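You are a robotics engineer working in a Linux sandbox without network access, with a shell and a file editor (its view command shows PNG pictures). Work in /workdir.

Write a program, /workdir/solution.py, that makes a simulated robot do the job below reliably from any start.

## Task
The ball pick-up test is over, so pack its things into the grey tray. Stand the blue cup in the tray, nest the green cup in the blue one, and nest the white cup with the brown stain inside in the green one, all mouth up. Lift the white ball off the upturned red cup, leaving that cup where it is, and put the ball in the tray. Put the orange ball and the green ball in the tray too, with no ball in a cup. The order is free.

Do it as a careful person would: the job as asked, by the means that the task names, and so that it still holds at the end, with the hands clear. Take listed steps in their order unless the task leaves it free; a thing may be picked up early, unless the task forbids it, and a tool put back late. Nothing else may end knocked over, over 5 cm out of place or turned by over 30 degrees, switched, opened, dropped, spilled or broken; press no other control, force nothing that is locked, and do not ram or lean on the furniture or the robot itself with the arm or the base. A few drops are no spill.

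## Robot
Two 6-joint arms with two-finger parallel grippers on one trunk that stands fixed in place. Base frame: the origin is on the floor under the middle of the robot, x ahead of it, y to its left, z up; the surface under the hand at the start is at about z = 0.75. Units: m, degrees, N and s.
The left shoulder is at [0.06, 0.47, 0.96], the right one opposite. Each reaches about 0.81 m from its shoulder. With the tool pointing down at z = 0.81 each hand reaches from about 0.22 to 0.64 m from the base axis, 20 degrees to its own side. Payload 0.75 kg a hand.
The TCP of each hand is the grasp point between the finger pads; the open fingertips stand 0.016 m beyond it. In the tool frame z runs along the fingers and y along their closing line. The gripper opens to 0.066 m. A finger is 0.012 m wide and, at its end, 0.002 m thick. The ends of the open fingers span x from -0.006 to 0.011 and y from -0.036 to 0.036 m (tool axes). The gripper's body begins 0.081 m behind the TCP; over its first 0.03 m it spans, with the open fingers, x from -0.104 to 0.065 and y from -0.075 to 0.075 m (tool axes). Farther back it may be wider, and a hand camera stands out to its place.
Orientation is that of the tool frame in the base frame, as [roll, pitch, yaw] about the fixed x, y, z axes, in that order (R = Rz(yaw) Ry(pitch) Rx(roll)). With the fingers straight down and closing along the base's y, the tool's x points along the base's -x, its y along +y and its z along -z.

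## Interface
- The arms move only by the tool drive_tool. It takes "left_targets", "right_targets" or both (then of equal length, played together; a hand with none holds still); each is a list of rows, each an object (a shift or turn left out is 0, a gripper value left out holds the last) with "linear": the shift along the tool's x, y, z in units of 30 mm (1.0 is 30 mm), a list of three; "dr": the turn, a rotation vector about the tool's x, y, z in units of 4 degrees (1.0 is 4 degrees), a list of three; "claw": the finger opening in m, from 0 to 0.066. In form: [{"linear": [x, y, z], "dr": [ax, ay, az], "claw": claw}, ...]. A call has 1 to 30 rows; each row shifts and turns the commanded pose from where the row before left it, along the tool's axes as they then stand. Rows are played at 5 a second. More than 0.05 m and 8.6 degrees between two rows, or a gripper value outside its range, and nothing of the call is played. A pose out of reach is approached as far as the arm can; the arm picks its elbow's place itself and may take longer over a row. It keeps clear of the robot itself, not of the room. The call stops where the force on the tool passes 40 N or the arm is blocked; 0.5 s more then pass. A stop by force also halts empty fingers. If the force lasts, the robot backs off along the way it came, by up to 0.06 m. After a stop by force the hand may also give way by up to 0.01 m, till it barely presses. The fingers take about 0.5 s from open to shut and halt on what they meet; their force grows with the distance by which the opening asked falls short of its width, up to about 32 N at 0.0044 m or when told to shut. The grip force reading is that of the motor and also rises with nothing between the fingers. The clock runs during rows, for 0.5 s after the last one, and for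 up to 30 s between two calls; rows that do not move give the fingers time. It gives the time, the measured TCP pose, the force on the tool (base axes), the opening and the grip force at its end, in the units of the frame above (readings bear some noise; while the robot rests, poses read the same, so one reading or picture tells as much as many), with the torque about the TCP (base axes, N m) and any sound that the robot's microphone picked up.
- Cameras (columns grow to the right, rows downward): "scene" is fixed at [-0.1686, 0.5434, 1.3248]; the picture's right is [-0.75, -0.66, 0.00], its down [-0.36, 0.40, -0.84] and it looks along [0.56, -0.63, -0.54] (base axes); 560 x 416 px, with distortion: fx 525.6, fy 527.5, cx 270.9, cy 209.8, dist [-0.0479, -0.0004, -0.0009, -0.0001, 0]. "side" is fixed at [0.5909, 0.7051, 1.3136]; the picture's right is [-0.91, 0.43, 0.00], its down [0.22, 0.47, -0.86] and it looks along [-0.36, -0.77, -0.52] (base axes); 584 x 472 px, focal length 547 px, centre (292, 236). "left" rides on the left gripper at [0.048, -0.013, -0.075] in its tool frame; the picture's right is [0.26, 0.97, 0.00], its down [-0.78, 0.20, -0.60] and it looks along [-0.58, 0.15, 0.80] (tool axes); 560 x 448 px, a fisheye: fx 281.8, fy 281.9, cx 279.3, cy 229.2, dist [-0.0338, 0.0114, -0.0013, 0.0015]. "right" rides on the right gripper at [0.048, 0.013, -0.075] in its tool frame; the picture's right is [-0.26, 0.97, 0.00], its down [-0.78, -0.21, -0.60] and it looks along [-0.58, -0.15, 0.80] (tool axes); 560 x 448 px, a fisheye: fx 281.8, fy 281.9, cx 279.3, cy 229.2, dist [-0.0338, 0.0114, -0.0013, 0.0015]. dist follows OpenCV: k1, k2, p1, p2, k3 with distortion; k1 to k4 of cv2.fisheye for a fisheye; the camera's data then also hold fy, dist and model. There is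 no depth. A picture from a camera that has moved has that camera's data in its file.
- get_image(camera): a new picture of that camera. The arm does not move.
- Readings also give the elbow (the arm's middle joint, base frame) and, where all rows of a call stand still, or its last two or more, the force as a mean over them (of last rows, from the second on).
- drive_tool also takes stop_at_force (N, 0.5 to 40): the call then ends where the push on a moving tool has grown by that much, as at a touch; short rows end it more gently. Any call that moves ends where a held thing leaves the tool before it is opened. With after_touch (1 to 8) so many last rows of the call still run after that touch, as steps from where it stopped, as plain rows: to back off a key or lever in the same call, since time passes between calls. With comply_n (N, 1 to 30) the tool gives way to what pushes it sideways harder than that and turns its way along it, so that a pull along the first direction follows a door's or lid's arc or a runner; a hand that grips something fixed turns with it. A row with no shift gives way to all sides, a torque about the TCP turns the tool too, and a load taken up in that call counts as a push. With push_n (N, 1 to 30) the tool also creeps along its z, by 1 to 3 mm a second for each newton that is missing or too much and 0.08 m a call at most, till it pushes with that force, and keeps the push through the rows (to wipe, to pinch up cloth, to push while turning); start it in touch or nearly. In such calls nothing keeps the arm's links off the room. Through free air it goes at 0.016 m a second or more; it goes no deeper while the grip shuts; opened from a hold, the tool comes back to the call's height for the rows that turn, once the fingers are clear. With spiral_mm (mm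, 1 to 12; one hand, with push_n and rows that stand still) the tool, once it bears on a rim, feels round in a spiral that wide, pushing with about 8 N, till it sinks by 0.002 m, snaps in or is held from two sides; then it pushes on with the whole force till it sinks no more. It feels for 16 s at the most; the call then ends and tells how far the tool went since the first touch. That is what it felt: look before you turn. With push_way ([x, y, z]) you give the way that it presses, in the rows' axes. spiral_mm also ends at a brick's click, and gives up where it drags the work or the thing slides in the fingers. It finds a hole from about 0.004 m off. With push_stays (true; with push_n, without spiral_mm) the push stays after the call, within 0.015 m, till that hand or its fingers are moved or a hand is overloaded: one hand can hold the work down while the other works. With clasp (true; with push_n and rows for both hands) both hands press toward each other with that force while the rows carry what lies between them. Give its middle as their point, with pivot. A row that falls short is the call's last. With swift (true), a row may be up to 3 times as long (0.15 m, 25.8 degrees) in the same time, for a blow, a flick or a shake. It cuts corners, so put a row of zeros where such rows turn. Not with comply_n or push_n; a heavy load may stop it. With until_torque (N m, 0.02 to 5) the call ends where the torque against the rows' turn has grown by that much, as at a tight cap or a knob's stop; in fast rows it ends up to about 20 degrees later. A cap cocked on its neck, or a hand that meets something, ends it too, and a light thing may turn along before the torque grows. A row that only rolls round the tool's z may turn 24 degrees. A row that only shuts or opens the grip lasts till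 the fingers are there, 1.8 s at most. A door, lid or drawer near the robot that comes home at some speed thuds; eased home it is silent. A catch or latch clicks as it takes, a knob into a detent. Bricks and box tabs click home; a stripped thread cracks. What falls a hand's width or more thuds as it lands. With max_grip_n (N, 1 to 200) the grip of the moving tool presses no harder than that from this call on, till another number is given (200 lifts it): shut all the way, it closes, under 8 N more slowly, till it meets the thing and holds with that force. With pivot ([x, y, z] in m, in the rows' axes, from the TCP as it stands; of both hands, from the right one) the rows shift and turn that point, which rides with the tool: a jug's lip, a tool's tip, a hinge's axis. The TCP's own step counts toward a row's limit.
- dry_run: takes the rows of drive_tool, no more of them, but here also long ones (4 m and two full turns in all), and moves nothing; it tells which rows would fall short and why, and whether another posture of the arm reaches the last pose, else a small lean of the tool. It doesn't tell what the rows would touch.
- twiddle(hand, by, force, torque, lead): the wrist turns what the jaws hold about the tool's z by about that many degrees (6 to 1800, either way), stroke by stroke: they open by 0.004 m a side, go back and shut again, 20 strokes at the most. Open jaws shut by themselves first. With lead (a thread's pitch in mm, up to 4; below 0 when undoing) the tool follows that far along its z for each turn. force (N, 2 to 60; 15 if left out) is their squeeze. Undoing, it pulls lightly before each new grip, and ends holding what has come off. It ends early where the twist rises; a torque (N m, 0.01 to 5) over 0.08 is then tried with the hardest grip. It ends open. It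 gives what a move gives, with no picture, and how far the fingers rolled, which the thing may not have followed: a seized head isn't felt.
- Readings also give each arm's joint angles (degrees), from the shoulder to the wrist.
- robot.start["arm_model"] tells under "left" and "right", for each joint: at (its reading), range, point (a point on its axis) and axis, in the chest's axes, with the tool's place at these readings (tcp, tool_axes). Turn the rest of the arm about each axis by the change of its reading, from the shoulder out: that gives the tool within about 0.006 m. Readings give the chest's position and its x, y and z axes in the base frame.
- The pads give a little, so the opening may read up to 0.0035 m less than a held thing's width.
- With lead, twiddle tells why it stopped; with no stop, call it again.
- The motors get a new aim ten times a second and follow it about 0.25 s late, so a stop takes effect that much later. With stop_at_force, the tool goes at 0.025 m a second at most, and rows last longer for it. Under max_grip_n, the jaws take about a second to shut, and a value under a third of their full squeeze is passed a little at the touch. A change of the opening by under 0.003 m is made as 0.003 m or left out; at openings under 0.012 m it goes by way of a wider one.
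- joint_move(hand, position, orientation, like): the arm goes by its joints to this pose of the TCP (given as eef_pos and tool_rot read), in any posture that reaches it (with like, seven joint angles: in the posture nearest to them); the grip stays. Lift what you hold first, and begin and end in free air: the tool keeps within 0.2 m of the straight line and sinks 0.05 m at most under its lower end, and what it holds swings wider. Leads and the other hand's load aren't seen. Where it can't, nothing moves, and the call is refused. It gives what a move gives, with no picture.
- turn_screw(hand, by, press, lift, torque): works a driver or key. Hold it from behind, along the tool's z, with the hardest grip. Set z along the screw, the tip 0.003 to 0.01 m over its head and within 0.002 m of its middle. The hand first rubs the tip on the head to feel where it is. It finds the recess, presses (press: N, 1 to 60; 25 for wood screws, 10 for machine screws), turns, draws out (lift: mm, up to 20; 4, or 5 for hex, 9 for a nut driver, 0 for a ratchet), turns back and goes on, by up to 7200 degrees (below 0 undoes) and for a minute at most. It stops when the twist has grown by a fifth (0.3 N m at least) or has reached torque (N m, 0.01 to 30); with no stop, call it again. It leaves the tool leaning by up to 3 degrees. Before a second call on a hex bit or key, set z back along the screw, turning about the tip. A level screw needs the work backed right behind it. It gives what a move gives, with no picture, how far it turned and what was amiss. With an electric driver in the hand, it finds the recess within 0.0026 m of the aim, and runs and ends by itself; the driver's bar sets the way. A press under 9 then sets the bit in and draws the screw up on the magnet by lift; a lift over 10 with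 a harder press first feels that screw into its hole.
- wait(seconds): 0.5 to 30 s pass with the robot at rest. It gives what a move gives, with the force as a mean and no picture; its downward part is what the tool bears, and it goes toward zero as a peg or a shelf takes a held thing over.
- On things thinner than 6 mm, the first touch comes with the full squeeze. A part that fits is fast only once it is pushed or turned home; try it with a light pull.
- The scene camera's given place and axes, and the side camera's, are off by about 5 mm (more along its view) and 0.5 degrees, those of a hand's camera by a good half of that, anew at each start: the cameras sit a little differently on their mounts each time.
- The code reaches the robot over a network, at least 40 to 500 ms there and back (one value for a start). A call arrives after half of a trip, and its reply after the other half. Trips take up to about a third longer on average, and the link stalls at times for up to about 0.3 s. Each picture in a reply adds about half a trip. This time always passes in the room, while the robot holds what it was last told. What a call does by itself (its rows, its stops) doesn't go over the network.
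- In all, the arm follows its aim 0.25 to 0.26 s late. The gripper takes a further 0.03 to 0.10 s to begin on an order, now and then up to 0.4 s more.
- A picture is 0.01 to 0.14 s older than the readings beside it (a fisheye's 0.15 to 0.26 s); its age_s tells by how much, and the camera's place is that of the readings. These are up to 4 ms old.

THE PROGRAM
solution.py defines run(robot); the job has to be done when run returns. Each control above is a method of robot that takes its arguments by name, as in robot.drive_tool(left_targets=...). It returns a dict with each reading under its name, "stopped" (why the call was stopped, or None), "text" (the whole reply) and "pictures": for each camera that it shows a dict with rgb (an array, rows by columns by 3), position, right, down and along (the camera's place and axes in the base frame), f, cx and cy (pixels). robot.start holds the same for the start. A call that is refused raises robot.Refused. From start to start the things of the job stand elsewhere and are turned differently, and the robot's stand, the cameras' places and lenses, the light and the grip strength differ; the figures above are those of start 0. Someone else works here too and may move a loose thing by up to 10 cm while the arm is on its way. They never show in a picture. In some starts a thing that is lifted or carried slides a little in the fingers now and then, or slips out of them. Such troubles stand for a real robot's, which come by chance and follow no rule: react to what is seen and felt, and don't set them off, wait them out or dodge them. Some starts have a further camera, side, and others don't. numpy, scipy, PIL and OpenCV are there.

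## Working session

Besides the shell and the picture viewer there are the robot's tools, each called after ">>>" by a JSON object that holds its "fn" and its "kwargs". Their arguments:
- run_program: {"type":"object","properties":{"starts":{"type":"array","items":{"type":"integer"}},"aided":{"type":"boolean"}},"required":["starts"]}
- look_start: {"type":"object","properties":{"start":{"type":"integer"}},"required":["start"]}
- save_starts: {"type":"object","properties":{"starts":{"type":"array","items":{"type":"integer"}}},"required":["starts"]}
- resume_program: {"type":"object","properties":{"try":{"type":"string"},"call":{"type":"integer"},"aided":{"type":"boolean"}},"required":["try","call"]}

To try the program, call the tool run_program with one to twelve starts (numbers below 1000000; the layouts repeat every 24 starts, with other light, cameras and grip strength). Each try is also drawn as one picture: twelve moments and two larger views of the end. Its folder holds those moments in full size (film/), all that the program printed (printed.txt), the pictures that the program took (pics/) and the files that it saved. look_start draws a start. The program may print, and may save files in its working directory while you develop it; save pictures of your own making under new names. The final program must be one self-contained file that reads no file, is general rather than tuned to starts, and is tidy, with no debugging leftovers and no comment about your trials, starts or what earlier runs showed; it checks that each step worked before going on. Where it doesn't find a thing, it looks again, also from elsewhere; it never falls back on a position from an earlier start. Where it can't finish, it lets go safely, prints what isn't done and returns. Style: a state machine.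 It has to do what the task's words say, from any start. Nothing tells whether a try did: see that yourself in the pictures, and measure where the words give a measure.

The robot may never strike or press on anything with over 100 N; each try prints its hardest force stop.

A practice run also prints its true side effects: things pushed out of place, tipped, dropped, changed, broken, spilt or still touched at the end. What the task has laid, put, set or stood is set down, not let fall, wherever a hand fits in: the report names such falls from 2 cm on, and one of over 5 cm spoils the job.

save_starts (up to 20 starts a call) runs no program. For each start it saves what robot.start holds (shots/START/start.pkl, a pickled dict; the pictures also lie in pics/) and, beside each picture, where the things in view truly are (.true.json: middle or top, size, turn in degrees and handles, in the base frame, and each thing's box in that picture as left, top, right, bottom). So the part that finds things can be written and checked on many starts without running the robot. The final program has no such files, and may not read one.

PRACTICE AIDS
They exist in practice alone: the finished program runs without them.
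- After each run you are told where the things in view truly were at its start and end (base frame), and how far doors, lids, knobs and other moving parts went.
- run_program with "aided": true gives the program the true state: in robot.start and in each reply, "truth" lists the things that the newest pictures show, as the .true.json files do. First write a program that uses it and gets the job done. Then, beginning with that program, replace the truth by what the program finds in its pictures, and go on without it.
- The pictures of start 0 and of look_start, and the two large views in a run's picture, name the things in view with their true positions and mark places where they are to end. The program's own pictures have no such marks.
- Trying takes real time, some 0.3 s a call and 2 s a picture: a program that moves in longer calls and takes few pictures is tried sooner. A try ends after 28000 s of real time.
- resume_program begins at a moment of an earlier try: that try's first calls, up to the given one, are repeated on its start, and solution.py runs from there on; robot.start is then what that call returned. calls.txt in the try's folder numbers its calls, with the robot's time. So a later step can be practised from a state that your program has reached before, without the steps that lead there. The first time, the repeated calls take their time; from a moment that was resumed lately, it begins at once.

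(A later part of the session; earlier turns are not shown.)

```bash
cd /workdir && cat dev/p2_arm.py dev/p3_bench.py
```

```text
# -------------------------------------------------------------------- arms
# A pose is [x, y, z, yaw, lean]: the fingers point down, tipped by `lean`
# towards the heading `yaw`, and close level and across that heading.

OPEN = 0.066
FINGERTIP = 0.016
JOINT_FRICTION = np.array([0.15, 0.62, 0.35, 0.0])      # degrees by which base, shoulder, elbow and wrist trail
SHOULDER_FRICTION_PER_M = 4.6                           # more when it lifts, for each m of reach


def tool_axes(pose):
    yaw, lean = pose[..., 3], pose[..., 4:5]
    ahead = np.stack([np.cos(yaw), np.sin(yaw), 0 * yaw], -1)
    along = np.sin(lean) * ahead - np.cos(lean) * UP
    across = np.cross(UP, ahead)
    return np.stack([np.cross(across, along), across, along], -1)


def placed(points, pose):
    """Points of the tool frame, in the base frame."""
    return pose[..., None, :3] + points @ np.swapaxes(tool_axes(pose), -1, -2)


def raised(pose, up, back=0.0):
    return pose + [-back * np.cos(pose[3]), -back * np.sin(pose[3]), up, 0, 0]


def at_level(pose, z):
    return raised(pose, z - pose[2])


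def sample_path(waypoints, step):
    path = [waypoints[0]]
    for waypoint in waypoints[1:]:
        change = waypoint - path[-1]
        count = max(norm(change[:3]) / step, np.degrees(norm(change[3:])) / 5, 1)
        path.extend(np.linspace(path[-1], waypoint, int(np.ceil(count)) + 1)[1:])


def finger(side, width, swell=0.0):
    """Points on the edges of one wedge-shaped finger, in the tool frame."""
    return np.array([[0.003 + edge * (0.005 + back / 4 + swell), side * (width / 2 + out), FINGERTIP + swell - back]
                     for back in (0, 0.01, 0.02, 0.032, 0.047, 0.07, 0.097) for edge in (-1, 1)
                     for out in (-swell, min(0.002 + back / 2, 0.042) + swell)])


def hand_points(width):
    """Points on the fingers, the gripper's body and the camera, in the tool frame."""
    body = [[x, y, -0.081] for x in (-0.104, -0.07, 0.065) for y in (-0.03, 0, 0.03)]
    camera = [[x, y, -0.065] for x in (0.035, 0.062) for y in (-0.025, 0, 0.025)]
    return np.vstack([finger(-1, width), finger(1, width), body, camera])


class Stopped(Exception):
    """A move ended early: the hand met something or lost what it held."""


class Arm:
    """One arm with its hand and hand camera."""

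    def __init__(self, robot, hand):
        self.robot, self.hand = robot, hand
        model, chest = robot.start["arm_model"][hand], np.array(robot.start["chest position"])
        self.shoulder, elbow, wrist = (np.array(model["point"]) + chest)[[1, 3, 5]]
        self.upper_arm, self.forearm = norm(elbow - self.shoulder), norm(wrist - elbow)
        self.wrist_to_tcp = norm(chest + model["tcp"] - wrist)
        self.side = np.sign(self.shoulder[1])
        self.tilt = np.zeros(3)             # from the hand as read to the true one, in the arm's plane
        self.ways = np.zeros(4)             # the way in which each joint last turned
        self.read(robot.start)
        self.aim_axes = self.read_axes
        self.bench_tone = None
        self.camera_shift, self.shift_quality = np.zeros(3), 0.0
        self.view_of(robot.start["pictures"][hand])

    # ---- geometry

    def read(self, reply):
        self.position = np.array(reply[self.hand + "_eef_pos"])
        self.read_axes = Rotation.from_euler("xyz", reply[self.hand + "_tool_rot"], degrees=True).as_matrix()
        self.width = reply[self.hand + "_width"]

    def heading(self, point):
        return np.arctan2(point[..., 1] - self.shoulder[1], point[..., 0] - self.shoulder[0])

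    def tilt_at(self, point):
        return rot(rot(self.heading(point)[..., None] * UP) @ self.tilt)

    @property
    def axes(self):
        return self.tilt_at(self.position) @ self.read_axes

    @property
    def pose(self):
        heading, across, along = self.heading(self.position), self.axes[:, 1], self.axes[:, 2]
        yaw = heading + (np.arctan2(-across[0], across[1]) - heading + np.pi) % (2 * np.pi) - np.pi
        return np.r_[self.position, yaw, np.arctan2(along @ np.cross(across, UP), -along[2])]

    def axes_as_read(self, poses):
        return np.swapaxes(self.tilt_at(poses), -1, -2) @ tool_axes(poses)

    def posture(self, position, axes):
        """The line from shoulder to wrist, and the angles of the base, shoulder, elbow and wrist."""
        along = axes[..., 2]
        span = position - self.wrist_to_tcp * along - self.shoulder
        rise = np.arctan2(span[..., 2], norm(span[..., :2]))
        fold = np.arccos(np.minimum(norm(span) / (self.upper_arm + self.forearm), 1))
        tool_rise = np.arctan2(along[..., 2], np.sum(along * unit(span * [1, 1, 0]), -1))
        return span, np.stack([np.arctan2(span[..., 1], span[..., 0]), np.pi / 2 - rise - fold,
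                               2 * fold, rise - fold - tool_rise], -1)

    def strain(self, poses):
        """How awkward each pose is for this arm; infinite where it is out of reach."""
        span, angles = self.posture(poses[..., :3], self.axes_as_read(poses))
        _, shoulder, _, wrist = np.degrees(angles).T
        stretch = norm(span) / (self.upper_arm + self.forearm)
        cost = (np.degrees(poses[..., 4]) / 30) ** 2 + 0.15 * (poses[..., 3] - self.heading(poses)) ** 2
        cost = cost + 0.5 * (np.maximum(stretch - 0.9, 0) / 0.05) ** 2
        within = (stretch < 0.95) & (norm(span[..., :2]) > 0.15) & (shoulder < 79) & (wrist > 15) & (wrist < 120)
        return np.where(within, cost, np.inf)

    # ---- motion

    def send(self, rows, **options):
        reply = self.robot.drive_tool(**{self.hand + "_targets": rows}, **options)
        self.read(reply)
        if reply["stopped"]:
            self.aim_axes, self.ways = self.read_axes, np.zeros(4)
            raise Stopped(reply["stopped"])

    def led(self, position, axes):
        """The command that pulls each joint, against its friction, to this pose."""
        span, angles = self.posture(position, axes)
        outward = unit(span * [1, 1, 0])
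        reach = (norm(span[:2]) + flat_distance(position, self.shoulder)) / 2
        leads = self.ways * JOINT_FRICTION
        if self.ways[1] < 0:
            leads[1] -= SHOULDER_FRICTION_PER_M * (reach - 0.27)
        elbow = self.shoulder + self.upper_arm * (np.sin(angles[1]) * outward + np.cos(angles[1]) * UP)
        pivots, hinge = (self.shoulder, self.shoulder, elbow, self.shoulder + span), np.cross(UP, outward)
        for joint in (3, 2, 1, 0):
            turn = rot(np.radians(leads[joint]) * (hinge if joint else UP))
            position, axes = pivots[joint] + turn @ (position - pivots[joint]), turn @ axes
        return position, axes

    def aims(self, path):
        """The commands along a path. Where a joint turns back, its friction is taken up first."""
        axes = self.axes_as_read(path)
        astray = rotvec(self.read_axes @ axes[0].T)
        axes = rot(np.linspace(1, 0, len(path))[:, None] * astray) @ axes
        angles = self.posture(path[:, :3], axes)[1]
        aims, farthest = [self.led(path[0, :3], axes[0])], angles[0]
        for i in range(1, len(path)):
            change = angles[i] - farthest
            onward = change * self.ways > 0
            back = ~onward & (abs(change) > np.radians(0.12))
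            farthest = np.where(onward | back, angles[i], farthest)
            if back.any():
                self.ways = np.where(back, np.sign(change), self.ways)
                aims.append(self.led(path[i - 1, :3], axes[i - 1]))
            aims.append(self.led(path[i, :3], axes[i]))
        return aims

    def move(self, *waypoints, step=0.03):
        aims = self.aims(sample_path([self.pose, *waypoints], step))
        rows = []
        for (position, axes), (next_position, next_axes) in zip(aims, aims[1:]):
            turn = next_axes @ axes.T
            rows.append({"linear": ((next_position - position) @ self.aim_axes / 0.03).tolist(),
                         "dr": (np.degrees(rotvec(turn)) @ self.aim_axes / 4).tolist()})
            self.aim_axes = turn @ self.aim_axes
        rows.append({"linear": [0, 0, 0]})
        for first in range(0, len(rows), 30):
            self.send(rows[first:first + 30])

    def reach(self, pose, within=0.002, step=0.01):
        """Go to the pose, and make up for what the soft joints fall short by."""
        for _ in range(3):
            if norm((self.position - pose[:3]) * [1, 1, 0.7]) < within and norm((self.pose - pose)[3:]) < 0.05:
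                break
            self.move(pose, step=step)

    def rise_to(self, z):
        if self.position[2] < z - 0.005:
            self.reach(at_level(self.pose, z), within=0.01, step=0.015)

    def set_opening(self, width):
        self.send([{"claw": width}, {"linear": [0, 0, 0]}])

    def shut(self, force):
        self.send([{"claw": 0.0}, {"linear": [0, 0, 0]}], max_grip_n=force)

    # ---- sight

    def view_of(self, picture):
        view = View(picture, self.bench_tone)
        self.bench_tone = view.bench_tone
        if self.shift_quality < 0.8 and self.width > OPEN - 0.003:
            shift, quality = fit_fingertips(view, self.position, self.read_axes, self.width)
            if quality > self.shift_quality:
                self.camera_shift, self.shift_quality = shift, quality
        view.origin = view.origin - self.read_axes @ self.camera_shift
        view.turn_about(self.position, self.tilt_at(self.position))
        return view

    def fingers(self):
        return [self.position + finger(side, self.width) @ self.axes.T for side in (-1, 1)]

    def look(self):
        return self.view_of(self.robot.get_image(camera=self.hand)["pictures"][self.hand])

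    def level(self, view, upright):
        """Learn the hand's true tilt from a direction in the view that should be straight up."""
        before = self.tilt_at(self.position)
        self.tilt = self.tilt + 0.8 * rotvec(turn_onto(upright, UP)) @ rot(self.heading(self.position) * UP)
        self.tilt *= min(1.0, np.radians(7) / max(norm(self.tilt), 1e-9))
        view.turn_about(self.position, self.tilt_at(self.position) @ before.T)

# --------------------------------------------------------------------- map

def thing_points(name, centre, axis=UP, swell=0.0):
    """Points on the outside of a cup (given by its rim) or a ball."""
    if name in BALLS:
        heights = (BALL_R + swell) * np.linspace(-0.98, 0.98, 7)
        radii = np.sqrt((BALL_R + swell) ** 2 - heights ** 2)
    else:
        heights = np.array([RIM_TUBE + swell, -RIM_TUBE - swell, -RIM_H / 2, -RIM_H - swell])
        radii = np.array([CUP_R, CUP_R, (CUP_R + CUP_FOOT_R) / 2, CUP_FOOT_R]) + swell
    return ring(centre + heights[:, None] * axis, np.tile(axis, (len(heights), 1)), radii, 16).reshape(-1, 3)


def leeway(view):
    """The heights to try about a thing's own, and how far a fit may stray, for this camera."""
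    if view.fisheye:
        return np.array([-0.007, 0.0, 0.007]), {"height_spread": 0.01}, {"tilt_spread": 0.08}
    return np.zeros(1), {"height_spread": 1e-4}, {"tilt_spread": 1e-3}


class Bench:
    """What is known of the things on the bench."""

    def __init__(self):
        self.at = {}            # cups by the middle of their top, balls by their middle
        self.tray = None
        self.stack = []         # the cups that stand nested in the tray; the top one is in `at`
        self.cells = level_grid(TABLE_Z, BENCH, 0.005)
        self.cluttered = np.ones(self.cells.shape[:2], bool)

    # ---- the tray

    def in_tray_frame(self, points):
        return (points - self.tray.centre) @ rot(self.tray.yaw * UP)

    def on_tray_floor(self, spots, height):
        """Points of the tray's own x and y, this high above its floor."""
        spots = np.asarray(spots)
        return spots @ rot(self.tray.yaw * UP)[:, :2].T + at_height(self.tray.centre, TABLE_Z + TRAY_FLOOR + height)

    def outside_tray(self, points):
        """Level distance from the tray's outer wall; below zero within it."""
        beyond = abs(self.in_tray_frame(points)[..., :2]) - (TRAY_HALF - TRAY_CORNER)
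        return norm(np.maximum(beyond, 0)) + np.minimum(beyond.max(-1), 0) - TRAY_CORNER

    def in_tray(self, name):
        return self.tray is not None and name in self.at and self.outside_tray(self.at[name]) < 0

    def is_packed(self, name):
        if name in CUPS:
            return name in self.stack
        return self.in_tray(name) and self.at[name][2] < TABLE_Z + TRAY_FLOOR + BALL_R + 0.012

    def stack_height(self):
        return TABLE_Z + TRAY_FLOOR + RIM_H + NEST_RISE * (len(self.stack) - 1)

    def contents_at(self, centre, yaw):
        """Where the things in the tray are if it stands there."""
        return {name: at_height(centre + rot(yaw * UP) @ self.in_tray_frame(place), place[2])
                for name, place in self.at.items() if self.in_tray(name)}

    def put_tray(self, tray):
        self.at.update(self.contents_at(tray.centre, tray.yaw))
        self.tray = tray

    # ---- finding things in a picture

    def spot_tray(self, view, box):
        """The tray: where it was, else near there, else anywhere in the box."""
        _, height, tilt = leeway(view)

        def fit(centre, yaw, stray):
            if self.tray is not None:
                yaw = self.tray.yaw + (yaw - self.tray.yaw + np.pi / 2) % np.pi - np.pi / 2
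            contents = [thing_points(name, place, swell=0.002) for name, place in self.contents_at(centre, yaw).items()]
            return fit_tray(view.hiding(*contents), at_height(centre, TABLE_Z), yaw, stray,
                            height["height_spread"] / 3, min(tilt["tilt_spread"], 6 * stray))

        searches = [(box, np.radians(np.arange(0, 180, 6)))]
        if self.tray is not None:
            tray = fit(self.tray.centre, self.tray.yaw, 0.005)
            if tray.support > 0.88 and tray.cover > 0.15:
                return tray
            searches.insert(0, (box_about(self.tray.centre, 0.03), self.tray.yaw + np.radians(np.arange(-9, 10, 3))))
        for where, yaws in searches:
            tray = fit(*find_tray(view, where, yaws), 0.012)
            if tray.support > (0.75 if view.fisheye else 0.55) and tray.cover > 0.25:
                return tray
        return None

    def name_cup(self, view, rim):
        """Which cup this is, and whether its looks tell so (else only its place does)."""
        shares = cup_colours(view, rim)
        if self.stack:
            top = self.stack[-1]
            if shares.get("blue cup", 0) > 0.25 or (top in self.at and flat_distance(
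                    view.slide_to(rim.centre, self.stack_height()), self.at[top]) < 0.025):
                return top, True
        for name in ("blue cup", "green cup"):
            if shares.get(name, 0) > 0.25:
                return name, True
        if shares.get("stain", 0) > 0.15:
            return "white cup", True
        for name in CUPS:
            if name in self.at and flat_distance(rim.centre, self.at[name]) < 0.03:
                return name, False
        return "white cup" if shares.get("white cup", 0) > 0.5 else None, False

    def spot_cups(self, view, box):
        offsets, height, tilt = leeway(view)
        heights = TABLE_Z + RIM_H + offsets
        if self.stack and view.fisheye:
            heights = np.arange(heights[0], self.stack_height() + 0.01, 0.007)
        cups = {}
        for rim in find_rims(view, heights, box, **height, **tilt):
            if rim.support > 0.85 and rim.cover > 0.4 and degrees_between(rim.axis, UP) < 15:
                name, rim.named_by_looks = self.name_cup(view, rim)
                if name in self.stack and not view.fisheye:
                    rim.centre = view.slide_to(rim.centre, self.stack_height())
                if name and (name not in cups or rim.named_by_looks > cups[name].named_by_looks):
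                    cups[name] = rim
        return cups

    def spot_ball(self, view, name, box):
        offsets, height, _ = leeway(view)
        searches = [(TABLE_Z + BALL_R + TRAY_FLOOR / 2, box)]
        if name == "white ball":
            # From afar it is too like the bench, so there it is only sought on the red cup.
            if not view.fisheye or (name in self.at and self.at[name][2] > TABLE_Z + ON_RED_CUP):
                searches = []
            if "red cup" in self.at and not self.in_tray(name):
                searches.insert(0, (TABLE_Z + ON_RED_CUP + BALL_R,
                                    box_about(self.at["red cup"], 0.05 if view.fisheye else 0.02)))
        for z, where in searches:
            for ball in find_balls(view, name, z + offsets, where, **height):
                light = np.nan_to_num(view.tones_at(ball_outline(view, ball.centre, 20, 0.6))[:, 0], nan=-9)
                is_shadow = name == "white ball" and np.percentile(light, 85) < -0.28
                if ball.support > 0.85 and ball.cover > 0.45 and abs(ball.centre[2] - z) < 0.018 and not is_shadow:
                    return ball
        return None

    def observe(self, view, box, without=None):
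        """Enter what the picture shows within the box, and return those sightings."""
        seen = {}
        middle = np.array([np.mean(box[:2]), np.mean(box[2:]), TABLE_Z])
        in_view = self.tray is None or self.outside_tray(middle) < (box[1] - box[0]) / 2
        tray = self.spot_tray(view, box) if in_view else None
        if tray is not None:
            self.put_tray(tray)
            seen["tray"] = tray
        red_cup = None if view.fisheye else find_red_cup(view)
        if red_cup is not None:
            self.at["red cup"] = red_cup + CUP_H * UP
        things = {name: cup for name, cup in self.spot_cups(view, box).items() if name != without}
        beside_cups = view.hiding(*(thing_points(name, cup.centre) for name, cup in things.items()))
        for name in BALLS:
            ball = None if name == without else self.spot_ball(beside_cups, name, box)
            if ball is not None:
                things[name] = ball
        for name, thing in things.items():
            for other in CUPS:
                if name in CUPS and other in self.at and flat_distance(self.at[other], thing.centre) < 0.02:
                    del self.at[other]
            self.at[name] = thing.centre
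        if "white ball" in things and self.at["white ball"][2] > TABLE_Z + ON_RED_CUP:
            self.at["red cup"] = self.at["white ball"] - BALL_R * UP
        self.note_clutter(view, middle)
        return {**seen, **things}

    def note_clutter(self, view, middle):
        """Enter where the bench is taken up by things that are not part of the job."""
        known = view.hiding(*(thing_points(name, centre, swell=0.005) for name, centre in self.at.items()))
        bare, shown = bare_bench(known), np.isfinite(known.tones_at(self.cells)[..., 0])
        if view.fisheye:
            near = shown & (flat_distance(self.cells, middle) < 0.12)
            self.cluttered[near] = ~bare[near]
        else:
            self.cluttered &= ~bare
        for name, centre in self.at.items():
            self.cluttered[flat_distance(self.cells, centre) < 0.028] = False

    # ---- room to move

    def from_clutter(self, points):
        free = cv2.medianBlur((~self.cluttered).astype(np.uint8), 3)
        distance = 0.005 * cv2.distanceTransform(free, cv2.DIST_L2, 3)
        cell = np.rint((points[..., :2] - self.cells[0, 0, :2]) / 0.005).astype(int)
        cell = np.clip(cell, 0, np.array(free.shape) - 1)
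        return distance[cell[..., 0], cell[..., 1]] - 0.005

    def gaps(self, points, without=()):
        """For each set of points: its distance from what it must not touch, and from what it had better not."""

        def gap(beside, top, rounding):
            above = points[..., 2] - top
            return (np.hypot(np.maximum(beside + rounding, 0), np.maximum(above + rounding, 0)) - rounding).min(-1)

        firm = [gap(points[..., 0] - STAND_FRONT, STAND_TOP, 0.005)]
        soft = [gap(BACK_ROW - points[..., 0], BACK_ROW_TOP, 0.005)]
        clutter = self.from_clutter(points)
        if self.tray is not None:
            outside = self.outside_tray(points)
            firm.append(gap(abs(outside + TRAY_WALL / 2) - TRAY_WALL / 2, TABLE_Z + TRAY_H, TRAY_WALL / 2))
            clutter = np.where(outside < 0.015, 1.0, clutter)
        soft.append(gap(clutter, TABLE_Z + CLUTTER_H, 0.005))
        for name, centre in self.at.items():
            if name in without:
                continue
            if name in BALLS:
                ball = gap(flat_distance(points, centre) - BALL_R, centre[2] + BALL_R, BALL_R)
                (soft if self.is_packed(name) else firm).append(ball)
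            else:
                firm.append(gap(flat_distance(points, centre) - CUP_R, centre[2] + RIM_TUBE, 0.003))
        return np.array(firm), np.array(soft)

    def crowding(self, points, without=(), radius=0.0):
        """A cost for how near each set of points comes to things; infinite where it hits one."""
        firm, soft = (gaps - radius for gaps in self.gaps(points, without))
        cost = 5 * np.sum(np.maximum(1 - firm / 0.013, 0) ** 2, 0) + 1.5 * np.sum(np.maximum(1 - soft / 0.01, 0) ** 2, 0)
        return np.where(firm.min(0) > 0.001, cost, np.inf)
```

```bash
cd /workdir && cat dev/p4_plan.py dev/p5_job.py dev/z_dev.py
```

```text
# ---------------------------------------------------------------- planning

TURNS = np.radians(np.arange(-90, 91, 15))
LEANS = np.radians(np.arange(0, 51, 5))
CUP_LEANS = LEANS[:7]
RELAY_COST = 3.0
RELEASE_WIDTH = 0.05
GRIP_POINT = np.array([0.003, 0.0, 0.003])      # where a ball's middle or that of a cup's rim is held, in the tool frame


def best_poses(bench, arm, spots, spot_costs, hold, leans, width, without, former):
    """For each lean, the cheapest pose that has the tool's point `hold` at one of the spots, and its cost.

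    Poses like the former choice, if there is one, are a little preferred.
    """
    lean, spot, turn = np.indices((len(leans), len(spots), len(TURNS))).reshape(3, len(leans), -1)
    poses = np.dstack([spots[spot], arm.heading(spots)[spot] + TURNS[turn], leans[lean]])
    poses[..., :3] -= tool_axes(poses) @ hold
    costs = spot_costs[spot] + arm.strain(poses.reshape(-1, 5)).reshape(spot.shape)
    if former is not None:
        costs += 0.6 * np.minimum(abs(poses[..., 3] - former[3]) + 15 * flat_distance(poses, former), 1)
    for row, cost in zip(poses, costs):
        possible = np.isfinite(cost)
        if possible.any():
            cost[possible] += bench.crowding(placed(hand_points(width), row[possible]), without)
    best = np.arange(len(leans)), np.argmin(costs, 1)
    return poses[best], costs[best]


def ease_of_reach(arm, spots):
    """The least strain with which the arm comes to each spot."""
    poses = np.array([np.c_[spots, arm.heading(spots), np.full(len(spots), lean)] for lean in LEANS])
    return arm.strain(poses.reshape(-1, 5)).reshape(len(LEANS), -1).min(0)


def ball_spots(bench, name):
    """Spots in the tray for this ball, costed with the room that they leave for the balls to come."""
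    room = TRAY_HALF - TRAY_WALL - BALL_R - 0.005
    grid = np.stack(np.meshgrid(*(np.linspace(-half, half, n) for half, n in zip(room, (15, 7)))), -1)
    spots = bench.on_tray_floor(grid.reshape(-1, 2), BALL_R)

    def squeeze(apart):
        return 4 * np.maximum(1 - (apart - 2 * BALL_R) / 0.016, 0) ** 2

    costs = bench.crowding(spots[:, None], BALLS, BALL_R)
    to_come = 0
    for other in BALLS:
        if other != name and bench.is_packed(other):
            costs += squeeze(flat_distance(spots, bench.at[other]))
        elif other != name:
            to_come += 1
    second = costs + squeeze(flat_distance(spots[:, None], spots))          # [first, second]
    if to_come == 2:
        second = second + np.min(second[:, None] + squeeze(flat_distance(spots[:, None], spots)), 2)
    costs = costs + (second.min(1) if to_come else 0)
    return spots, costs - min(costs.min(), 20)


def destinations(bench, name, other_arm, relay):
    """The spots where the thing may be let go (as `Bench.at` gives places), and a cost for each."""
    if relay:
        spots = level_grid(TABLE_Z + (BALL_R if name in BALLS else RIM_H), (0.24, 0.5, -0.16, 0.17), 0.02).reshape(-1, 3)
        spots = spots[(bench.from_clutter(spots) > 0.025) & (bench.outside_tray(spots) > 0.05)]
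        return spots, 2 * ease_of_reach(other_arm, spots) + bench.crowding(spots[:, None], [name], 0.045)
    if name in BALLS:
        return ball_spots(bench, name)
    if bench.stack:
        return bench.at[bench.stack[-1]][None] + NEST_RELEASE * UP, np.zeros(1)
    # In a corner if that can be done, with the rest of the tray easy for the other arm to reach.
    corners = (TRAY_HALF - TRAY_WALL - 0.031) * np.array([(x, y) for x in (-1, 1) for y in (-1, 0, 1)])
    spots = bench.on_tray_floor(corners, RIM_H)
    costs = 0.3 * np.minimum(ease_of_reach(other_arm, bench.on_tray_floor(-corners, BALL_R)), 4) + 1.5 * (corners[:, 1] == 0)
    return spots, costs + bench.crowding(spots[:, None] - BALL_R * UP, [name], BALL_R)


def plan_release(bench, arm, other_arm, name, relay, hold, leans, former=None):
    spots, costs = destinations(bench, name, other_arm, relay)
    if not np.isfinite(costs).any():
        return np.zeros((len(leans), 5)), np.full(len(leans), np.inf)
    width, without = (RELEASE_WIDTH, [name]) if name in BALLS else (OPEN, [name] + bench.stack)
    return best_poses(bench, arm, spots, costs, hold, leans, width, without, former)


def plan_transfer(bench, arms, name, former_arm=None, former=None):
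    """The arm and the pose that take the thing, and whether it only passes it on to the other arm."""
    hold, leans = GRIP_POINT, LEANS if name in BALLS else CUP_LEANS
    pairs = (arms, arms[::-1])
    direct = {arm: plan_release(bench, arm, other, name, False, hold, leans)[1] for arm, other in pairs}
    best_cost, best = np.inf, None
    for relay in (False, True):
        for arm, other in pairs:
            poses, costs = best_poses(bench, arm, bench.at[name][None], np.zeros(1), hold, leans, OPEN, [name], former)
            costs = costs + (0 if arm is former_arm else 0.5)
            release = direct[arm]
            if relay:
                costs = costs + RELAY_COST + direct[other].min()
                if costs.min() >= best_cost:
                    continue
                release = plan_release(bench, arm, other, name, True, hold, leans)[1]
            # A cup is let go with the lean that it was taken with, so that it stays upright.
            costs = costs + (release.min() if name in BALLS else release)
            if costs.min() < best_cost:
                best_cost, best = costs.min(), (arm, poses[np.argmin(costs)], relay)
    return best


def plan_carry(bench, arm, name, hold, goal):
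    """Level waypoints to above the goal: low, clear of things, and not over a cup's mouth."""
    start = arm.pose
    below = (BALL_R if name in BALLS else RIM_H) - (tool_axes(goal) @ hold)[2]
    mouths = [centre for cup, centre in bench.at.items()
              if cup in CUPS and cup != name and flat_distance(centre, goal) > 0.02]
    aside = np.r_[np.cross(UP, unit((goal - start)[:3] * [1, 1, 0])), 0, 0]
    best_cost, best = np.inf, None
    for detour in (0, -0.04, 0.04, -0.08, 0.08, -0.12, 0.12):
        for z in np.arange(max(CARRY_Z + below, goal[2] + LAST_DESCENT + 0.015), TRAVEL_Z + 0.05, 0.01):
            waypoints = [at_level(pose, z) for pose in (start, (start + goal) / 2 + detour * aside, goal)]
            path = sample_path(waypoints, 0.015)
            points = np.hstack([placed(hand_points(arm.width), path),
                                thing_points(name, np.zeros(3)) + placed(hold[None], path)])
            if bench.gaps(points, [name])[0].min() > 0.016:
                break
        cost = abs(detour) + 4 * z + 0.1 * np.sum(np.isinf(arm.strain(path)))
        cost += sum(np.sum(np.maximum(0.06 - flat_distance(path, mouth), 0)) for mouth in mouths)
        if cost < best_cost:
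            best_cost, best = cost, waypoints
    return best

# ------------------------------------------------------------ state machine

MOST_TRIES = 8
MOST_CARRIES = 5
MOST_STATES = 300
CARRY_STEP = 0.015
HOVER_UP, HOVER_BACK = 0.085, 0.05
GRIP_FORCE = 5
LOOKOUTS = [(0.32, 0.08), (0.32, 0.32), (0.48, 0.2), (0.5, 0.42), (0.25, 0.2)]      # the left arm's; mirrored for the right


class Job:
    """Each state is a method that acts, checks the outcome and returns the next state."""

    def __init__(self, robot):
        self.robot = robot
        self.arms = (Arm(robot, "left"), Arm(robot, "right"))
        self.fixed_cameras = [camera for camera in ("side", "scene") if camera in robot.start["pictures"]]
        self.bench = Bench()
        self.tries = collections.Counter()
        self.inspected = False
        self.arm = self.arms[0]     # the arm at work
        self.name = None            # the thing at work
        self.relay = False          # whether it is only passed on to the other arm
        self.goal = None            # the pose at which it is to be taken or let go
        self.taken_at = None
        self.carries = 0
        self.hold = None            # its place in the tool frame while it is held

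    def run(self):
        state = self.begin
        for _ in range(MOST_STATES):
            try:
                state = state()
            except (Stopped, self.robot.Refused):
                state = self.recover
            if state is None:
                break
        self.report()

    def report(self):
        undone = [name for name in CUPS + BALLS if not self.bench.is_packed(name)]
        print("Not packed: " + ", ".join(undone) if undone else "Everything is packed.")

    # ---- helpers

    @property
    def other_arm(self):
        return self.arms[self.arm is self.arms[0]]

    def travel(self, arm, pose):
        """Take the empty hand to a pose, above everything on the bench."""
        if flat_distance(arm.position, pose) > 0.06:
            arm.rise_to(TRAVEL_Z)
            arm.move(at_level(pose, max(pose[2], TRAVEL_Z)))
        arm.reach(pose, within=0.008, step=0.02)

    def park(self, arm):
        pose = np.r_[arm.shoulder + [0.33, 0.1 * arm.side, 0.07], 0.3 * arm.side, 0]
        if norm(arm.position - pose[:3]) > 0.04:
            arm.rise_to(TRAVEL_Z)
            arm.move(pose, step=0.04)

    def take_up(self, arm):
        self.arm = arm
        self.park(self.other_arm)

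    def is_holding(self):
        return self.hold is not None and 0.03 < self.arm.width < 0.056

    def fit_near(self, view, centre, axis=UP):
        """The thing at work, if it is seen close to this place."""
        heights, box = centre[2] + np.array([-0.006, 0, 0.006]), box_about(centre, 0.016)
        if self.name in BALLS:
            fits = [fit_ball(view, self.name, centre)] + find_balls(view, self.name, heights, box, most=1, least=0.15)
        else:
            fits = [fit_rim(view, centre, axis)]
            fits += [rim for z in heights for rim in find_rims(view, [z], box, most=1, least=0.15)]
        best = max(fits, key=lambda fit: fit.support + fit.cover - 15 * norm(fit.centre - centre))
        return best if best.support > 0.55 and best.cover > 0.15 else None

    def look(self):
        """A view from the hand, less its fingers. What it holds is measured anew, and also left out."""
        arm = self.arm
        whole = arm.look()
        view = whole.hiding(*arm.fingers())
        if self.hold is None:
            return view
        load = self.fit_near(view if self.name in BALLS else whole,
                             arm.position + arm.axes @ self.hold.centre, arm.axes @ self.hold.axis)
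        if load is not None:
            self.hold.centre = (load.centre - arm.position) @ arm.axes
            if self.name in CUPS and degrees_between(load.axis @ arm.axes, self.hold.axis) > 6:
                self.hold.axis = load.axis @ arm.axes
        return view.hiding(thing_points(self.name, arm.position + arm.axes @ self.hold.centre,
                                        arm.axes @ self.hold.axis, swell=0.001))

    def scan(self, centre, reach=0.14):
        """Bring the map round this place up to date with the hand's camera."""
        view, box = self.look(), box_about(centre, reach)
        without = None if self.hold is None else self.name
        seen = self.bench.observe(view, box, without)
        uprights = [thing.axis for name, thing in seen.items()
                    if name not in BALLS and thing.cover > 0.8 and degrees_between(thing.axis, UP) < 9]
        if uprights and degrees_between(unit(np.median(uprights, 0)), UP) > 1.8:
            self.arm.level(view, unit(np.median(uprights, 0)))
            seen = self.bench.observe(view, box, without)
        return seen

    def look_over(self, arm, point, turn=0.0, height=0.13):
        """Scan round a point from above and a little behind it."""
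        heading = arm.heading(point)
        poses = np.array([raised(np.r_[at_height(point, TABLE_Z + CUP_H), heading + turn, lean], height, back)
                          for back in (0.04, 0.08, 0.12) for lean in LEANS[:6]])
        costs = arm.strain(poses) + 10 * flat_distance(poses, point)
        if not np.isfinite(costs.min()):
            return {}
        self.take_up(arm)
        self.travel(arm, poses[np.argmin(costs)])
        return self.scan(point, 0.2)

    def arms_by_nearness(self, point):
        return sorted(self.arms, key=lambda arm: flat_distance(arm.shoulder, point) - 0.08 * (arm is self.arm))

    def release_pose(self):
        """Where to let go of the held thing: where it belongs, else on bare bench, else where it came from."""
        axis = self.hold.axis
        leans = LEANS if self.name in BALLS else np.array([np.arctan2(-axis[0], -axis[2])])
        for self.relay in (True,) if self.relay else (False, True):
            poses, costs = plan_release(self.bench, self.arm, self.other_arm, self.name, self.relay,
                                        self.hold.centre, leans, self.goal)
            if np.isfinite(costs.min()):
                return poses[np.argmin(costs)]
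        return self.taken_at

    # ---- states

    def begin(self):
        """Map the bench from the fixed cameras' first pictures."""
        for camera in self.fixed_cameras:
            self.bench.observe(View(self.robot.start["pictures"][camera]), BENCH)
        return self.choose

    def choose(self):
        """Pick the next thing, and the arm and the grip for it."""
        bench = self.bench
        waiting = [name for name in CUPS[len(bench.stack):][:1] + BALLS
                   if not bench.is_packed(name) and self.tries[name] < MOST_TRIES]
        if not waiting:
            return self.finish if self.inspected or bench.tray is None else self.inspect
        self.inspected = False
        for self.name in waiting:
            if bench.tray is None or self.name not in bench.at:
                self.tries[self.name] += 1
                return self.search
            plan = plan_transfer(bench, self.arms, self.name)
            if plan is not None:
                self.tries[self.name] += 1
                arm, self.goal, self.relay = plan
                self.take_up(arm)
                return self.approach
        self.tries[self.name] += 1
        self.look_over(self.arms_by_nearness(bench.at[self.name])[0], bench.at[self.name])
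        return self.choose

    def search(self):
        """Look for the missing thing: with the fixed cameras, then from over each part of the bench."""
        def found():
            return self.bench.tray is not None and self.name in self.bench.at

        for arm in self.arms:
            self.park(arm)
        for camera in self.fixed_cameras:
            self.bench.observe(View(self.robot.get_image(camera=camera)["pictures"][camera]), BENCH)
        lookouts = [(arm, np.array([x, y * arm.side, TABLE_Z])) for arm in self.arms for x, y in LOOKOUTS]
        for arm, point in lookouts:
            if found():
                break
            self.look_over(arm, point, height=0.17)
        if not found():
            self.tries[self.name] += MOST_TRIES // 3
        return self.choose

    def approach(self):
        """Hover by the thing, make sure that it is the right one, and settle on the grip."""
        bench, name = self.bench, self.name
        back = HOVER_BACK
        for _ in range(4):
            hover = raised(self.goal, HOVER_UP, back)
            self.travel(self.arm, hover)
            thing = self.scan(self.goal).get(name)
            if thing is None:
                bench.at.pop(name, None)
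                return self.choose
            plan = None if bench.is_packed(name) else plan_transfer(bench, self.arms, name, self.arm, self.goal)
            if plan is None or plan[0] is not self.arm:
                return self.choose
            former, (_, self.goal, self.relay) = self.goal, plan
            if flat_distance(former, self.goal) < 0.03 and abs(former[3] - self.goal[3]) < 0.6:
                if thing.named_by_looks:
                    return self.grip
                back += 0.03
        return self.choose

    def grip(self):
        """Come down on the thing, looking on the way, and shut the fingers on it."""
        arm, name = self.arm, self.name
        offset = tool_axes(self.goal) @ GRIP_POINT
        arm.move(raised(self.goal, 0.055), step=0.02)
        for height in (0.03, 0.0):
            arm.reach(raised(self.goal, height), within=0.003)
            thing = self.fit_near(arm.look(), self.goal[:3] + offset)
            if thing is None or norm(thing.centre - offset - self.goal[:3]) > 0.014:
                return self.recover
            self.goal[:3] = thing.centre - offset
        arm.reach(self.goal, within=0.0025)
        self.taken_at, self.carries = self.goal, 0
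        self.hold = Sighting((thing.centre - arm.position) @ arm.axes * [1, 0, 1], 1, 1, UP @ arm.axes)
        arm.shut(GRIP_FORCE)
        if not self.is_holding():
            return self.recover
        del self.bench.at[name]
        arm.reach(raised(self.goal, 0.03), within=0.01)
        return self.carry if self.is_holding() else self.recover

    def carry(self):
        """Take the thing to above its place, as the hand's own camera finds that place."""
        arm, bench = self.arm, self.bench
        self.carries += 1
        if self.carries > MOST_CARRIES:
            self.relay = True
        self.goal = self.release_pose()
        arm.move(*plan_carry(bench, arm, self.name, self.hold.centre, self.goal), step=CARRY_STEP)
        seen = self.scan(self.goal, 0.16)
        if not self.relay and "tray" not in seen:
            arm.move(raised(arm.pose, 0.08, 0.03), step=CARRY_STEP)
            seen = self.scan(self.goal, 0.22)
        if not self.is_holding():
            return self.recover
        former, self.goal = self.goal, self.release_pose()
        if not self.relay and ("tray" not in seen or flat_distance(former, self.goal) > 0.06):
            return self.carry
        if flat_distance(arm.position, self.goal) > 0.008 or abs(former[3] - self.goal[3]) > 0.15:
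            arm.move(*plan_carry(bench, arm, self.name, self.hold.centre, self.goal), step=CARRY_STEP)
        return self.set_down

    def set_down(self):
        """Lower the thing to its place, lining it up on the way, and let go."""
        arm, bench, name = self.arm, self.bench, self.name
        nesting = name in CUPS and bench.stack and not self.relay
        spot = placed(self.hold.centre[None], self.goal)[0]
        for _ in range(3):
            arm.reach(raised(self.goal, LAST_DESCENT), within=0.0025)
            view, former = self.look(), spot
            if nesting:
                rim = self.fit_near(view, bench.at[bench.stack[-1]])
                if rim is None:
                    return self.carry
                bench.at[bench.stack[-1]] = rim.centre
                tips = self.goal[2] - placed(finger(1, arm.width), self.goal)[:, 2].min()
                sunk = -(tool_axes(self.goal) @ self.hold.centre)[2]
                spot = rim.centre + max(tips - sunk + 0.004, NEST_RISE + 0.003) * UP
            elif not self.relay:
                tray = bench.spot_tray(view, box_about(bench.tray.centre, 0.12))
                if tray is None and self.carries == 1:
                    return self.carry
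                in_tray = bench.in_tray_frame(spot)
                bench.put_tray(tray or bench.tray)
                spot = at_height(bench.on_tray_floor(in_tray[:2], 0), spot[2])
            if flat_distance(spot, former) > 0.015:
                return self.carry
            self.goal = np.r_[spot - tool_axes(self.goal) @ self.hold.centre, self.goal[3:]]
            if flat_distance(self.goal, arm.position) < 0.004:
                break
        arm.reach(raised(self.goal, LAST_DESCENT), within=0.0025)
        arm.reach(raised(self.goal, 0 if nesting else 0.0015), within=0.003, step=0.006)
        if not self.is_holding():
            return self.recover
        arm.set_opening(OPEN if name in CUPS else RELEASE_WIDTH)
        self.hold = None
        bench.at[name] = spot
        return self.check

    def check(self):
        """Draw the hand back and see that the thing stands or lies where it was put."""
        arm, bench, name = self.arm, self.bench, self.name
        spot = bench.at.pop(name)
        arm.move(raised(self.goal, 0.06), step=0.012)
        arm.set_opening(OPEN)
        arm.reach(raised(self.goal, HOVER_UP + 0.015, HOVER_BACK), within=0.008, step=0.02)
        if name in BALLS or self.relay:
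            self.scan(spot)
            return self.choose
        below = bench.at[bench.stack[-1]] if bench.stack else None
        seen = self.scan(spot)
        if not bench.stack:
            if bench.in_tray(name):
                bench.stack.append(name)
        elif name not in seen and bench.stack[-1] in seen:
            bench.at[name] = bench.at.pop(bench.stack[-1])
            bench.stack.append(name)
        return self.choose

    def recover(self):
        """After a stop or a miss: get clear, and find out how things stand."""
        arm = self.arm
        if self.is_holding():
            arm.rise_to(min(arm.position[2] + 0.04, TRAVEL_Z))
            return self.carry
        self.hold = None
        arm.set_opening(OPEN)
        arm.rise_to(TRAVEL_Z)
        self.bench.at.pop(self.name, None)
        self.scan(arm.position, 0.2)
        return self.choose

    def inspect(self):
        """Look into the tray; what isn't seen there counts as not packed."""
        bench = self.bench
        unseen = {name for name in BALLS if bench.is_packed(name)} | set(bench.stack[-1:])
        for turn in (0, 1.2, -1.2):
            unseen -= set(self.look_over(self.arms_by_nearness(bench.tray.centre)[0], bench.tray.centre, turn))
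            if not unseen:
                break
        for name in unseen:
            bench.at.pop(name, None)
        self.inspected = True
        return self.choose

    def finish(self):
        for arm in self.arms:
            self.park(arm)


def run(robot):
    Job(robot).run()

# ======================= development logging (not part of the final program)
import pickle, time, traceback, sys
np.set_printoptions(precision=3, suppress=True, linewidth=200)
T0 = time.time(); LOG = open("log.txt", "w"); LOOKS = []; DRIVES = []; MAX_PICS = 100; CTX = dict(t=0.0, calls=0, truth=None, job=None, pics=0)
def log(*a):
    print("%6.1f c%-3d" % (CTX["t"], CTX["calls"]), *a, file=LOG, flush=True)
def mm(v): return "[" + " ".join("%.1f" % x for x in np.asarray(v) * 1000) + "]"
def pp(p): return "(%.3f %.3f %.3f y%.0f l%.0f)" % (p[0], p[1], p[2], np.degrees(p[3]), np.degrees(p[4]))
class Spy:
    def __init__(s, r): s.r = r; s.start = r.start; s.Refused = r.Refused
    def __getattr__(s, k):
        f = getattr(s.r, k)
        def g(**kw):
            CTX["calls"] += 1
            try: rep = f(**kw)
            except s.r.Refused as e:
                log("REFUSED", k, e); raise
            CTX["t"] = rep.get("time", CTX["t"]); CTX["reply"] = rep
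            if rep.get("stopped"): log("STOPPED", rep["stopped"], "|", rep["text"][:300].replace("\n", " "))
            elif any(w in rep.get("text", "") for w in ("sound", "heard", "short")): log("TEXT", rep["text"][:400].replace("\n", " "))
            if k == "drive_tool": DRIVES.append((kw, {a: b for a, b in rep.items() if a not in ("pictures", "truth")}))
            if k == "get_image":
                if CTX["pics"] > MAX_PICS: raise RuntimeError("too many pictures")
                CTX["truth"] = rep.get("truth"); j = CTX["job"]; CTX["pics"] += 1
                pic = dict(rep["pictures"][kw["camera"]]); pic["rgb"] = cv2.imencode(".png", np.asarray(pic["rgb"]))[1]
                arms = [{a: b for a, b in vars(arm).items() if a != "robot"} for arm in j.arms]
                LOOKS.append(copy.deepcopy(dict(call=CTX["calls"], camera=kw["camera"], pic=pic, truth=rep.get("truth"), arms=arms, state=CTX.get("state"),
                     bench={a: b for a, b in vars(j.bench).items() if a not in ("cells", "tray", "cluttered")}, cluttered=np.packbits(j.bench.cluttered),
                     tray=None if j.bench.tray is None else vars(j.bench.tray), name=j.name, goal=j.goal, hold=None if j.hold is None else vars(j.hold))))
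                log("  picture #%d %s" % (len(LOOKS) - 1, kw["camera"]))
            return rep
        return g
def off_truth(name, c):
    T = CTX["truth"]
    if not T: return ""
    key = "tray" if name == "tray" else "tennis" if name in BALLS else "cup"
    P = [np.array(t["centre"]) + (0, 0, -.014 if key == "tray" else 0 if key == "tennis" else .0212) for t in T if key in t["name"] and "centre" in t]
    if not P: return ""
    return " off" + mm(min((c - p for p in P), key=norm))
def show(name, s):
    return "%s %s s%.2f/%.2f%s%s%s" % (name, mm(s.centre), s.support, s.cover, "" if name in BALLS else " tilt%.1f" % degrees_between(s.axis, UP), "" if s.named_by_looks else " unnamed", off_truth(name, s.centre))
def wrap(cls, name, after):
    f = getattr(cls, name)
    def g(self, *a, **k):
        r = f(self, *a, **k); after(self, r, *a, **k); return r
    setattr(cls, name, g)
wrap(Arm, "move", lambda s, r, *w, **k: log("  move", s.hand, pp(w[-1]), "err", mm(s.position - w[-1][:3]), "ways", "".join("-0+"[int(x) + 1] for x in s.ways), "w%.1f" % (s.width * 1000), "F%.0f" % norm(np.array(CTX["reply"][s.hand + "_ft_force"]))))
wrap(Arm, "shut", lambda s, r, f: log("  shut w%.1f" % (s.width * 1000), CTX["reply"][s.hand + "_finger_force"]))
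wrap(Arm, "level", lambda s, r, v, u: log("  tilt", np.degrees(s.tilt).round(1)))
wrap(Bench, "observe", lambda s, r, *a, **k: [log("    seen", show(n, t)) for n, t in r.items()] or log("    seen nothing"))
wrap(Job, "fit_near", lambda s, r, v, c, *a, **k: log("    near", "none" if r is None else show(s.name, r) + " moved" + mm(r.centre - c) + " tool" + mm((r.centre - s.arm.position) @ s.arm.axes)))
def wrap_state(name):
    f = getattr(Job, name)
    def g(self):
        CTX["state"] = name
        log(name.upper(), self.name, self.arm.hand, "relay" if self.relay else "", "" if self.goal is None else pp(self.goal), self.bench.stack if name == "choose" else "")
        return f(self)
    g.__name__ = name
    setattr(Job, name, g)
for _n in ("begin", "choose", "search", "approach", "grip", "carry", "set_down", "check", "recover", "inspect", "finish"): wrap_state(_n)
def run(robot):
    job = Job(Spy(robot)); CTX["job"] = job
    log("shifts", [(mm(a.camera_shift), round(a.shift_quality, 2)) for a in job.arms])
    try: job.run()
    except Exception:
        log(traceback.format_exc()); print(traceback.format_exc()[-600:])
    pickle.dump(LOOKS, open("looks.pkl", "wb"))
    pickle.dump(({a: b for a, b in robot.start.items() if a != "pictures"}, DRIVES), open("drives.pkl", "wb"))
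    print("t", CTX["t"], "real %.0f cpu %.0f" % (time.time() - T0, time.process_time()), "pics", CTX["pics"], dict(job.tries))
```

```bash
cd /workdir && grep -n -v "  move " runs/007_start3/log.txt | sed -n '1,200p' | cut -c1-170 | awk '/white cup/ || /^[0-9]+: +[0-9.]+ c[0-9]+ +[A-Z]/' | head -90
```

```text
2:   0.0 c0   BEGIN None left   
5:   0.0 c0       seen white cup [203.5 247.4 793.7] s1.00/1.00 tilt0.0 unnamed
12:   0.0 c0       seen white cup [204.5 263.5 793.7] s1.00/1.00 tilt0.0 unnamed
16:   0.0 c0   CHOOSE None left   []
18:   5.2 c1   APPROACH blue cup left  (0.345 0.141 0.797 y-49 l15) 
30:   9.6 c4   GRIP blue cup left  (0.340 0.132 0.797 y-50 l15) 
40:  20.6 c11  CARRY blue cup left  (0.342 0.133 0.797 y-50 l15) 
48:  27.3 c14  SET_DOWN blue cup left  (0.400 -0.041 0.800 y-56 l15) 
53:  32.5 c18  CHECK blue cup left  (0.401 -0.041 0.800 y-56 l15) 
61:  37.5 c22  CHOOSE blue cup left  (0.401 -0.041 0.800 y-56 l15) ['blue cup']
62:  37.5 c22  APPROACH green cup left  (0.435 0.202 0.792 y-36 l15) 
68:  41.8 c25  GRIP green cup left  (0.429 0.204 0.798 y-36 l15) 
78:  53.2 c32  CARRY green cup left  (0.430 0.205 0.797 y-36 l15) 
86:  58.4 c34  SET_DOWN green cup left  (0.397 -0.037 0.826 y-56 l15) 
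93:  65.6 c39  CHECK green cup left  (0.397 -0.037 0.820 y-56 l15) 
101:  70.6 c43  CHOOSE green cup left  (0.397 -0.037 0.820 y-56 l15) ['blue cup', 'green cup']
102:  70.6 c43  APPROACH white cup left  (0.207 0.263 0.797 y-10 l15) 
107:  75.8 c46  CHOOSE white cup left  (0.207 0.263 0.797 y-10 l15) ['blue cup', 'green cup']
108:  75.8 c46  SEARCH white cup left  (0.207 0.263 0.797 y-10 l15) 
113:  81.0 c49      seen white cup [203.5 247.4 793.7] s1.00/1.00 tilt0.0 unnamed off[0.5 -10.6 0.5]
120:  81.0 c50      seen white cup [204.6 263.6 793.7] s1.00/1.00 tilt0.0 unnamed off[1.6 5.6 0.5]
124:  81.0 c50  CHOOSE white cup left  (0.207 0.263 0.797 y-10 l15) ['blue cup', 'green cup']
125:  81.0 c50  APPROACH white cup left  (0.207 0.263 0.797 y-10 l10) 
130:  89.5 c53  CHOOSE white cup left  (0.207 0.263 0.797 y-10 l10) ['blue cup', 'green cup']
131:  89.5 c53  SEARCH white cup left  (0.207 0.263 0.797 y-10 l10) 
137:  95.0 c56      seen white cup [203.6 247.3 793.7] s1.00/1.00 tilt0.0 unnamed off[0.6 -10.7 0.5]
144:  95.0 c57      seen white cup [204.5 263.5 793.7] s1.00/1.00 tilt0.0 unnamed off[1.5 5.5 0.5]
148:  95.0 c57  CHOOSE white cup left  (0.207 0.263 0.797 y-10 l10) ['blue cup', 'green cup']
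149:  95.0 c57  APPROACH white cup left  (0.207 0.263 0.797 y-10 l10) 
154: 104.0 c60  CHOOSE white cup left  (0.207 0.263 0.797 y-10 l10) ['blue cup', 'green cup']
155: 104.0 c60  SEARCH white cup left  (0.207 0.263 0.797 y-10 l10) 
161: 109.6 c63      seen white cup [203.6 247.4 793.7] s1.00/1.00 tilt0.0 unnamed off[0.6 -10.6 0.5]
168: 109.6 c64      seen white cup [204.6 263.6 793.7] s1.00/1.00 tilt0.0 unnamed off[1.6 5.6 0.5]
172: 109.6 c64  CHOOSE white cup left  (0.207 0.263 0.797 y-10 l10) ['blue cup', 'green cup']
173: 109.6 c64  APPROACH white cup left  (0.207 0.263 0.797 y-10 l10) 
178: 118.2 c67  CHOOSE white cup left  (0.207 0.263 0.797 y-10 l10) ['blue cup', 'green cup']
179: 118.2 c67  SEARCH white cup left  (0.207 0.263 0.797 y-10 l10) 
185: 123.5 c70      seen white cup [203.5 247.4 793.7] s1.00/1.00 tilt0.0 unnamed off[0.5 -10.6 0.5]
192: 123.5 c71      seen white cup [204.5 263.6 793.7] s1.00/1.00 tilt0.0 unnamed off[1.5 5.6 0.5]
196: 123.5 c71  CHOOSE white cup left  (0.207 0.263 0.797 y-10 l10) ['blue cup', 'green cup']
197: 123.5 c71  APPROACH white ball left  (0.591 0.077 0.820 y-37 l30) 
201: 131.8 c73  GRIP white ball left  (0.585 0.068 0.822 y-37 l30) 
211: 143.8 c80  CARRY white ball left  (0.587 0.069 0.822 y-37 l30) 
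217: 153.3 c83  SET_DOWN white ball left  (0.350 -0.076 0.774 y-17 l20) 
222: 159.0 c87  CHECK white ball left  (0.351 -0.075 0.775 y-17 l20) 
230: 164.3 c91  CHOOSE white ball left  (0.351 -0.075 0.775 y-17 l20) ['blue cup', 'green cup']
233: 171.8 c93  APPROACH orange ball right  (0.509 -0.203 0.769 y31 l0) 
240: 177.4 c96  GRIP orange ball right  (0.523 -0.192 0.770 y31 l0) 
250: 190.0 c103 CARRY orange ball right  (0.524 -0.196 0.772 y31 l0) 
258: 196.9 c106 SET_DOWN orange ball right  (0.399 -0.113 0.777 y2 l0) 
262: 198.5 c108 CARRY orange ball right  (0.399 -0.113 0.777 y2 l0) 
```

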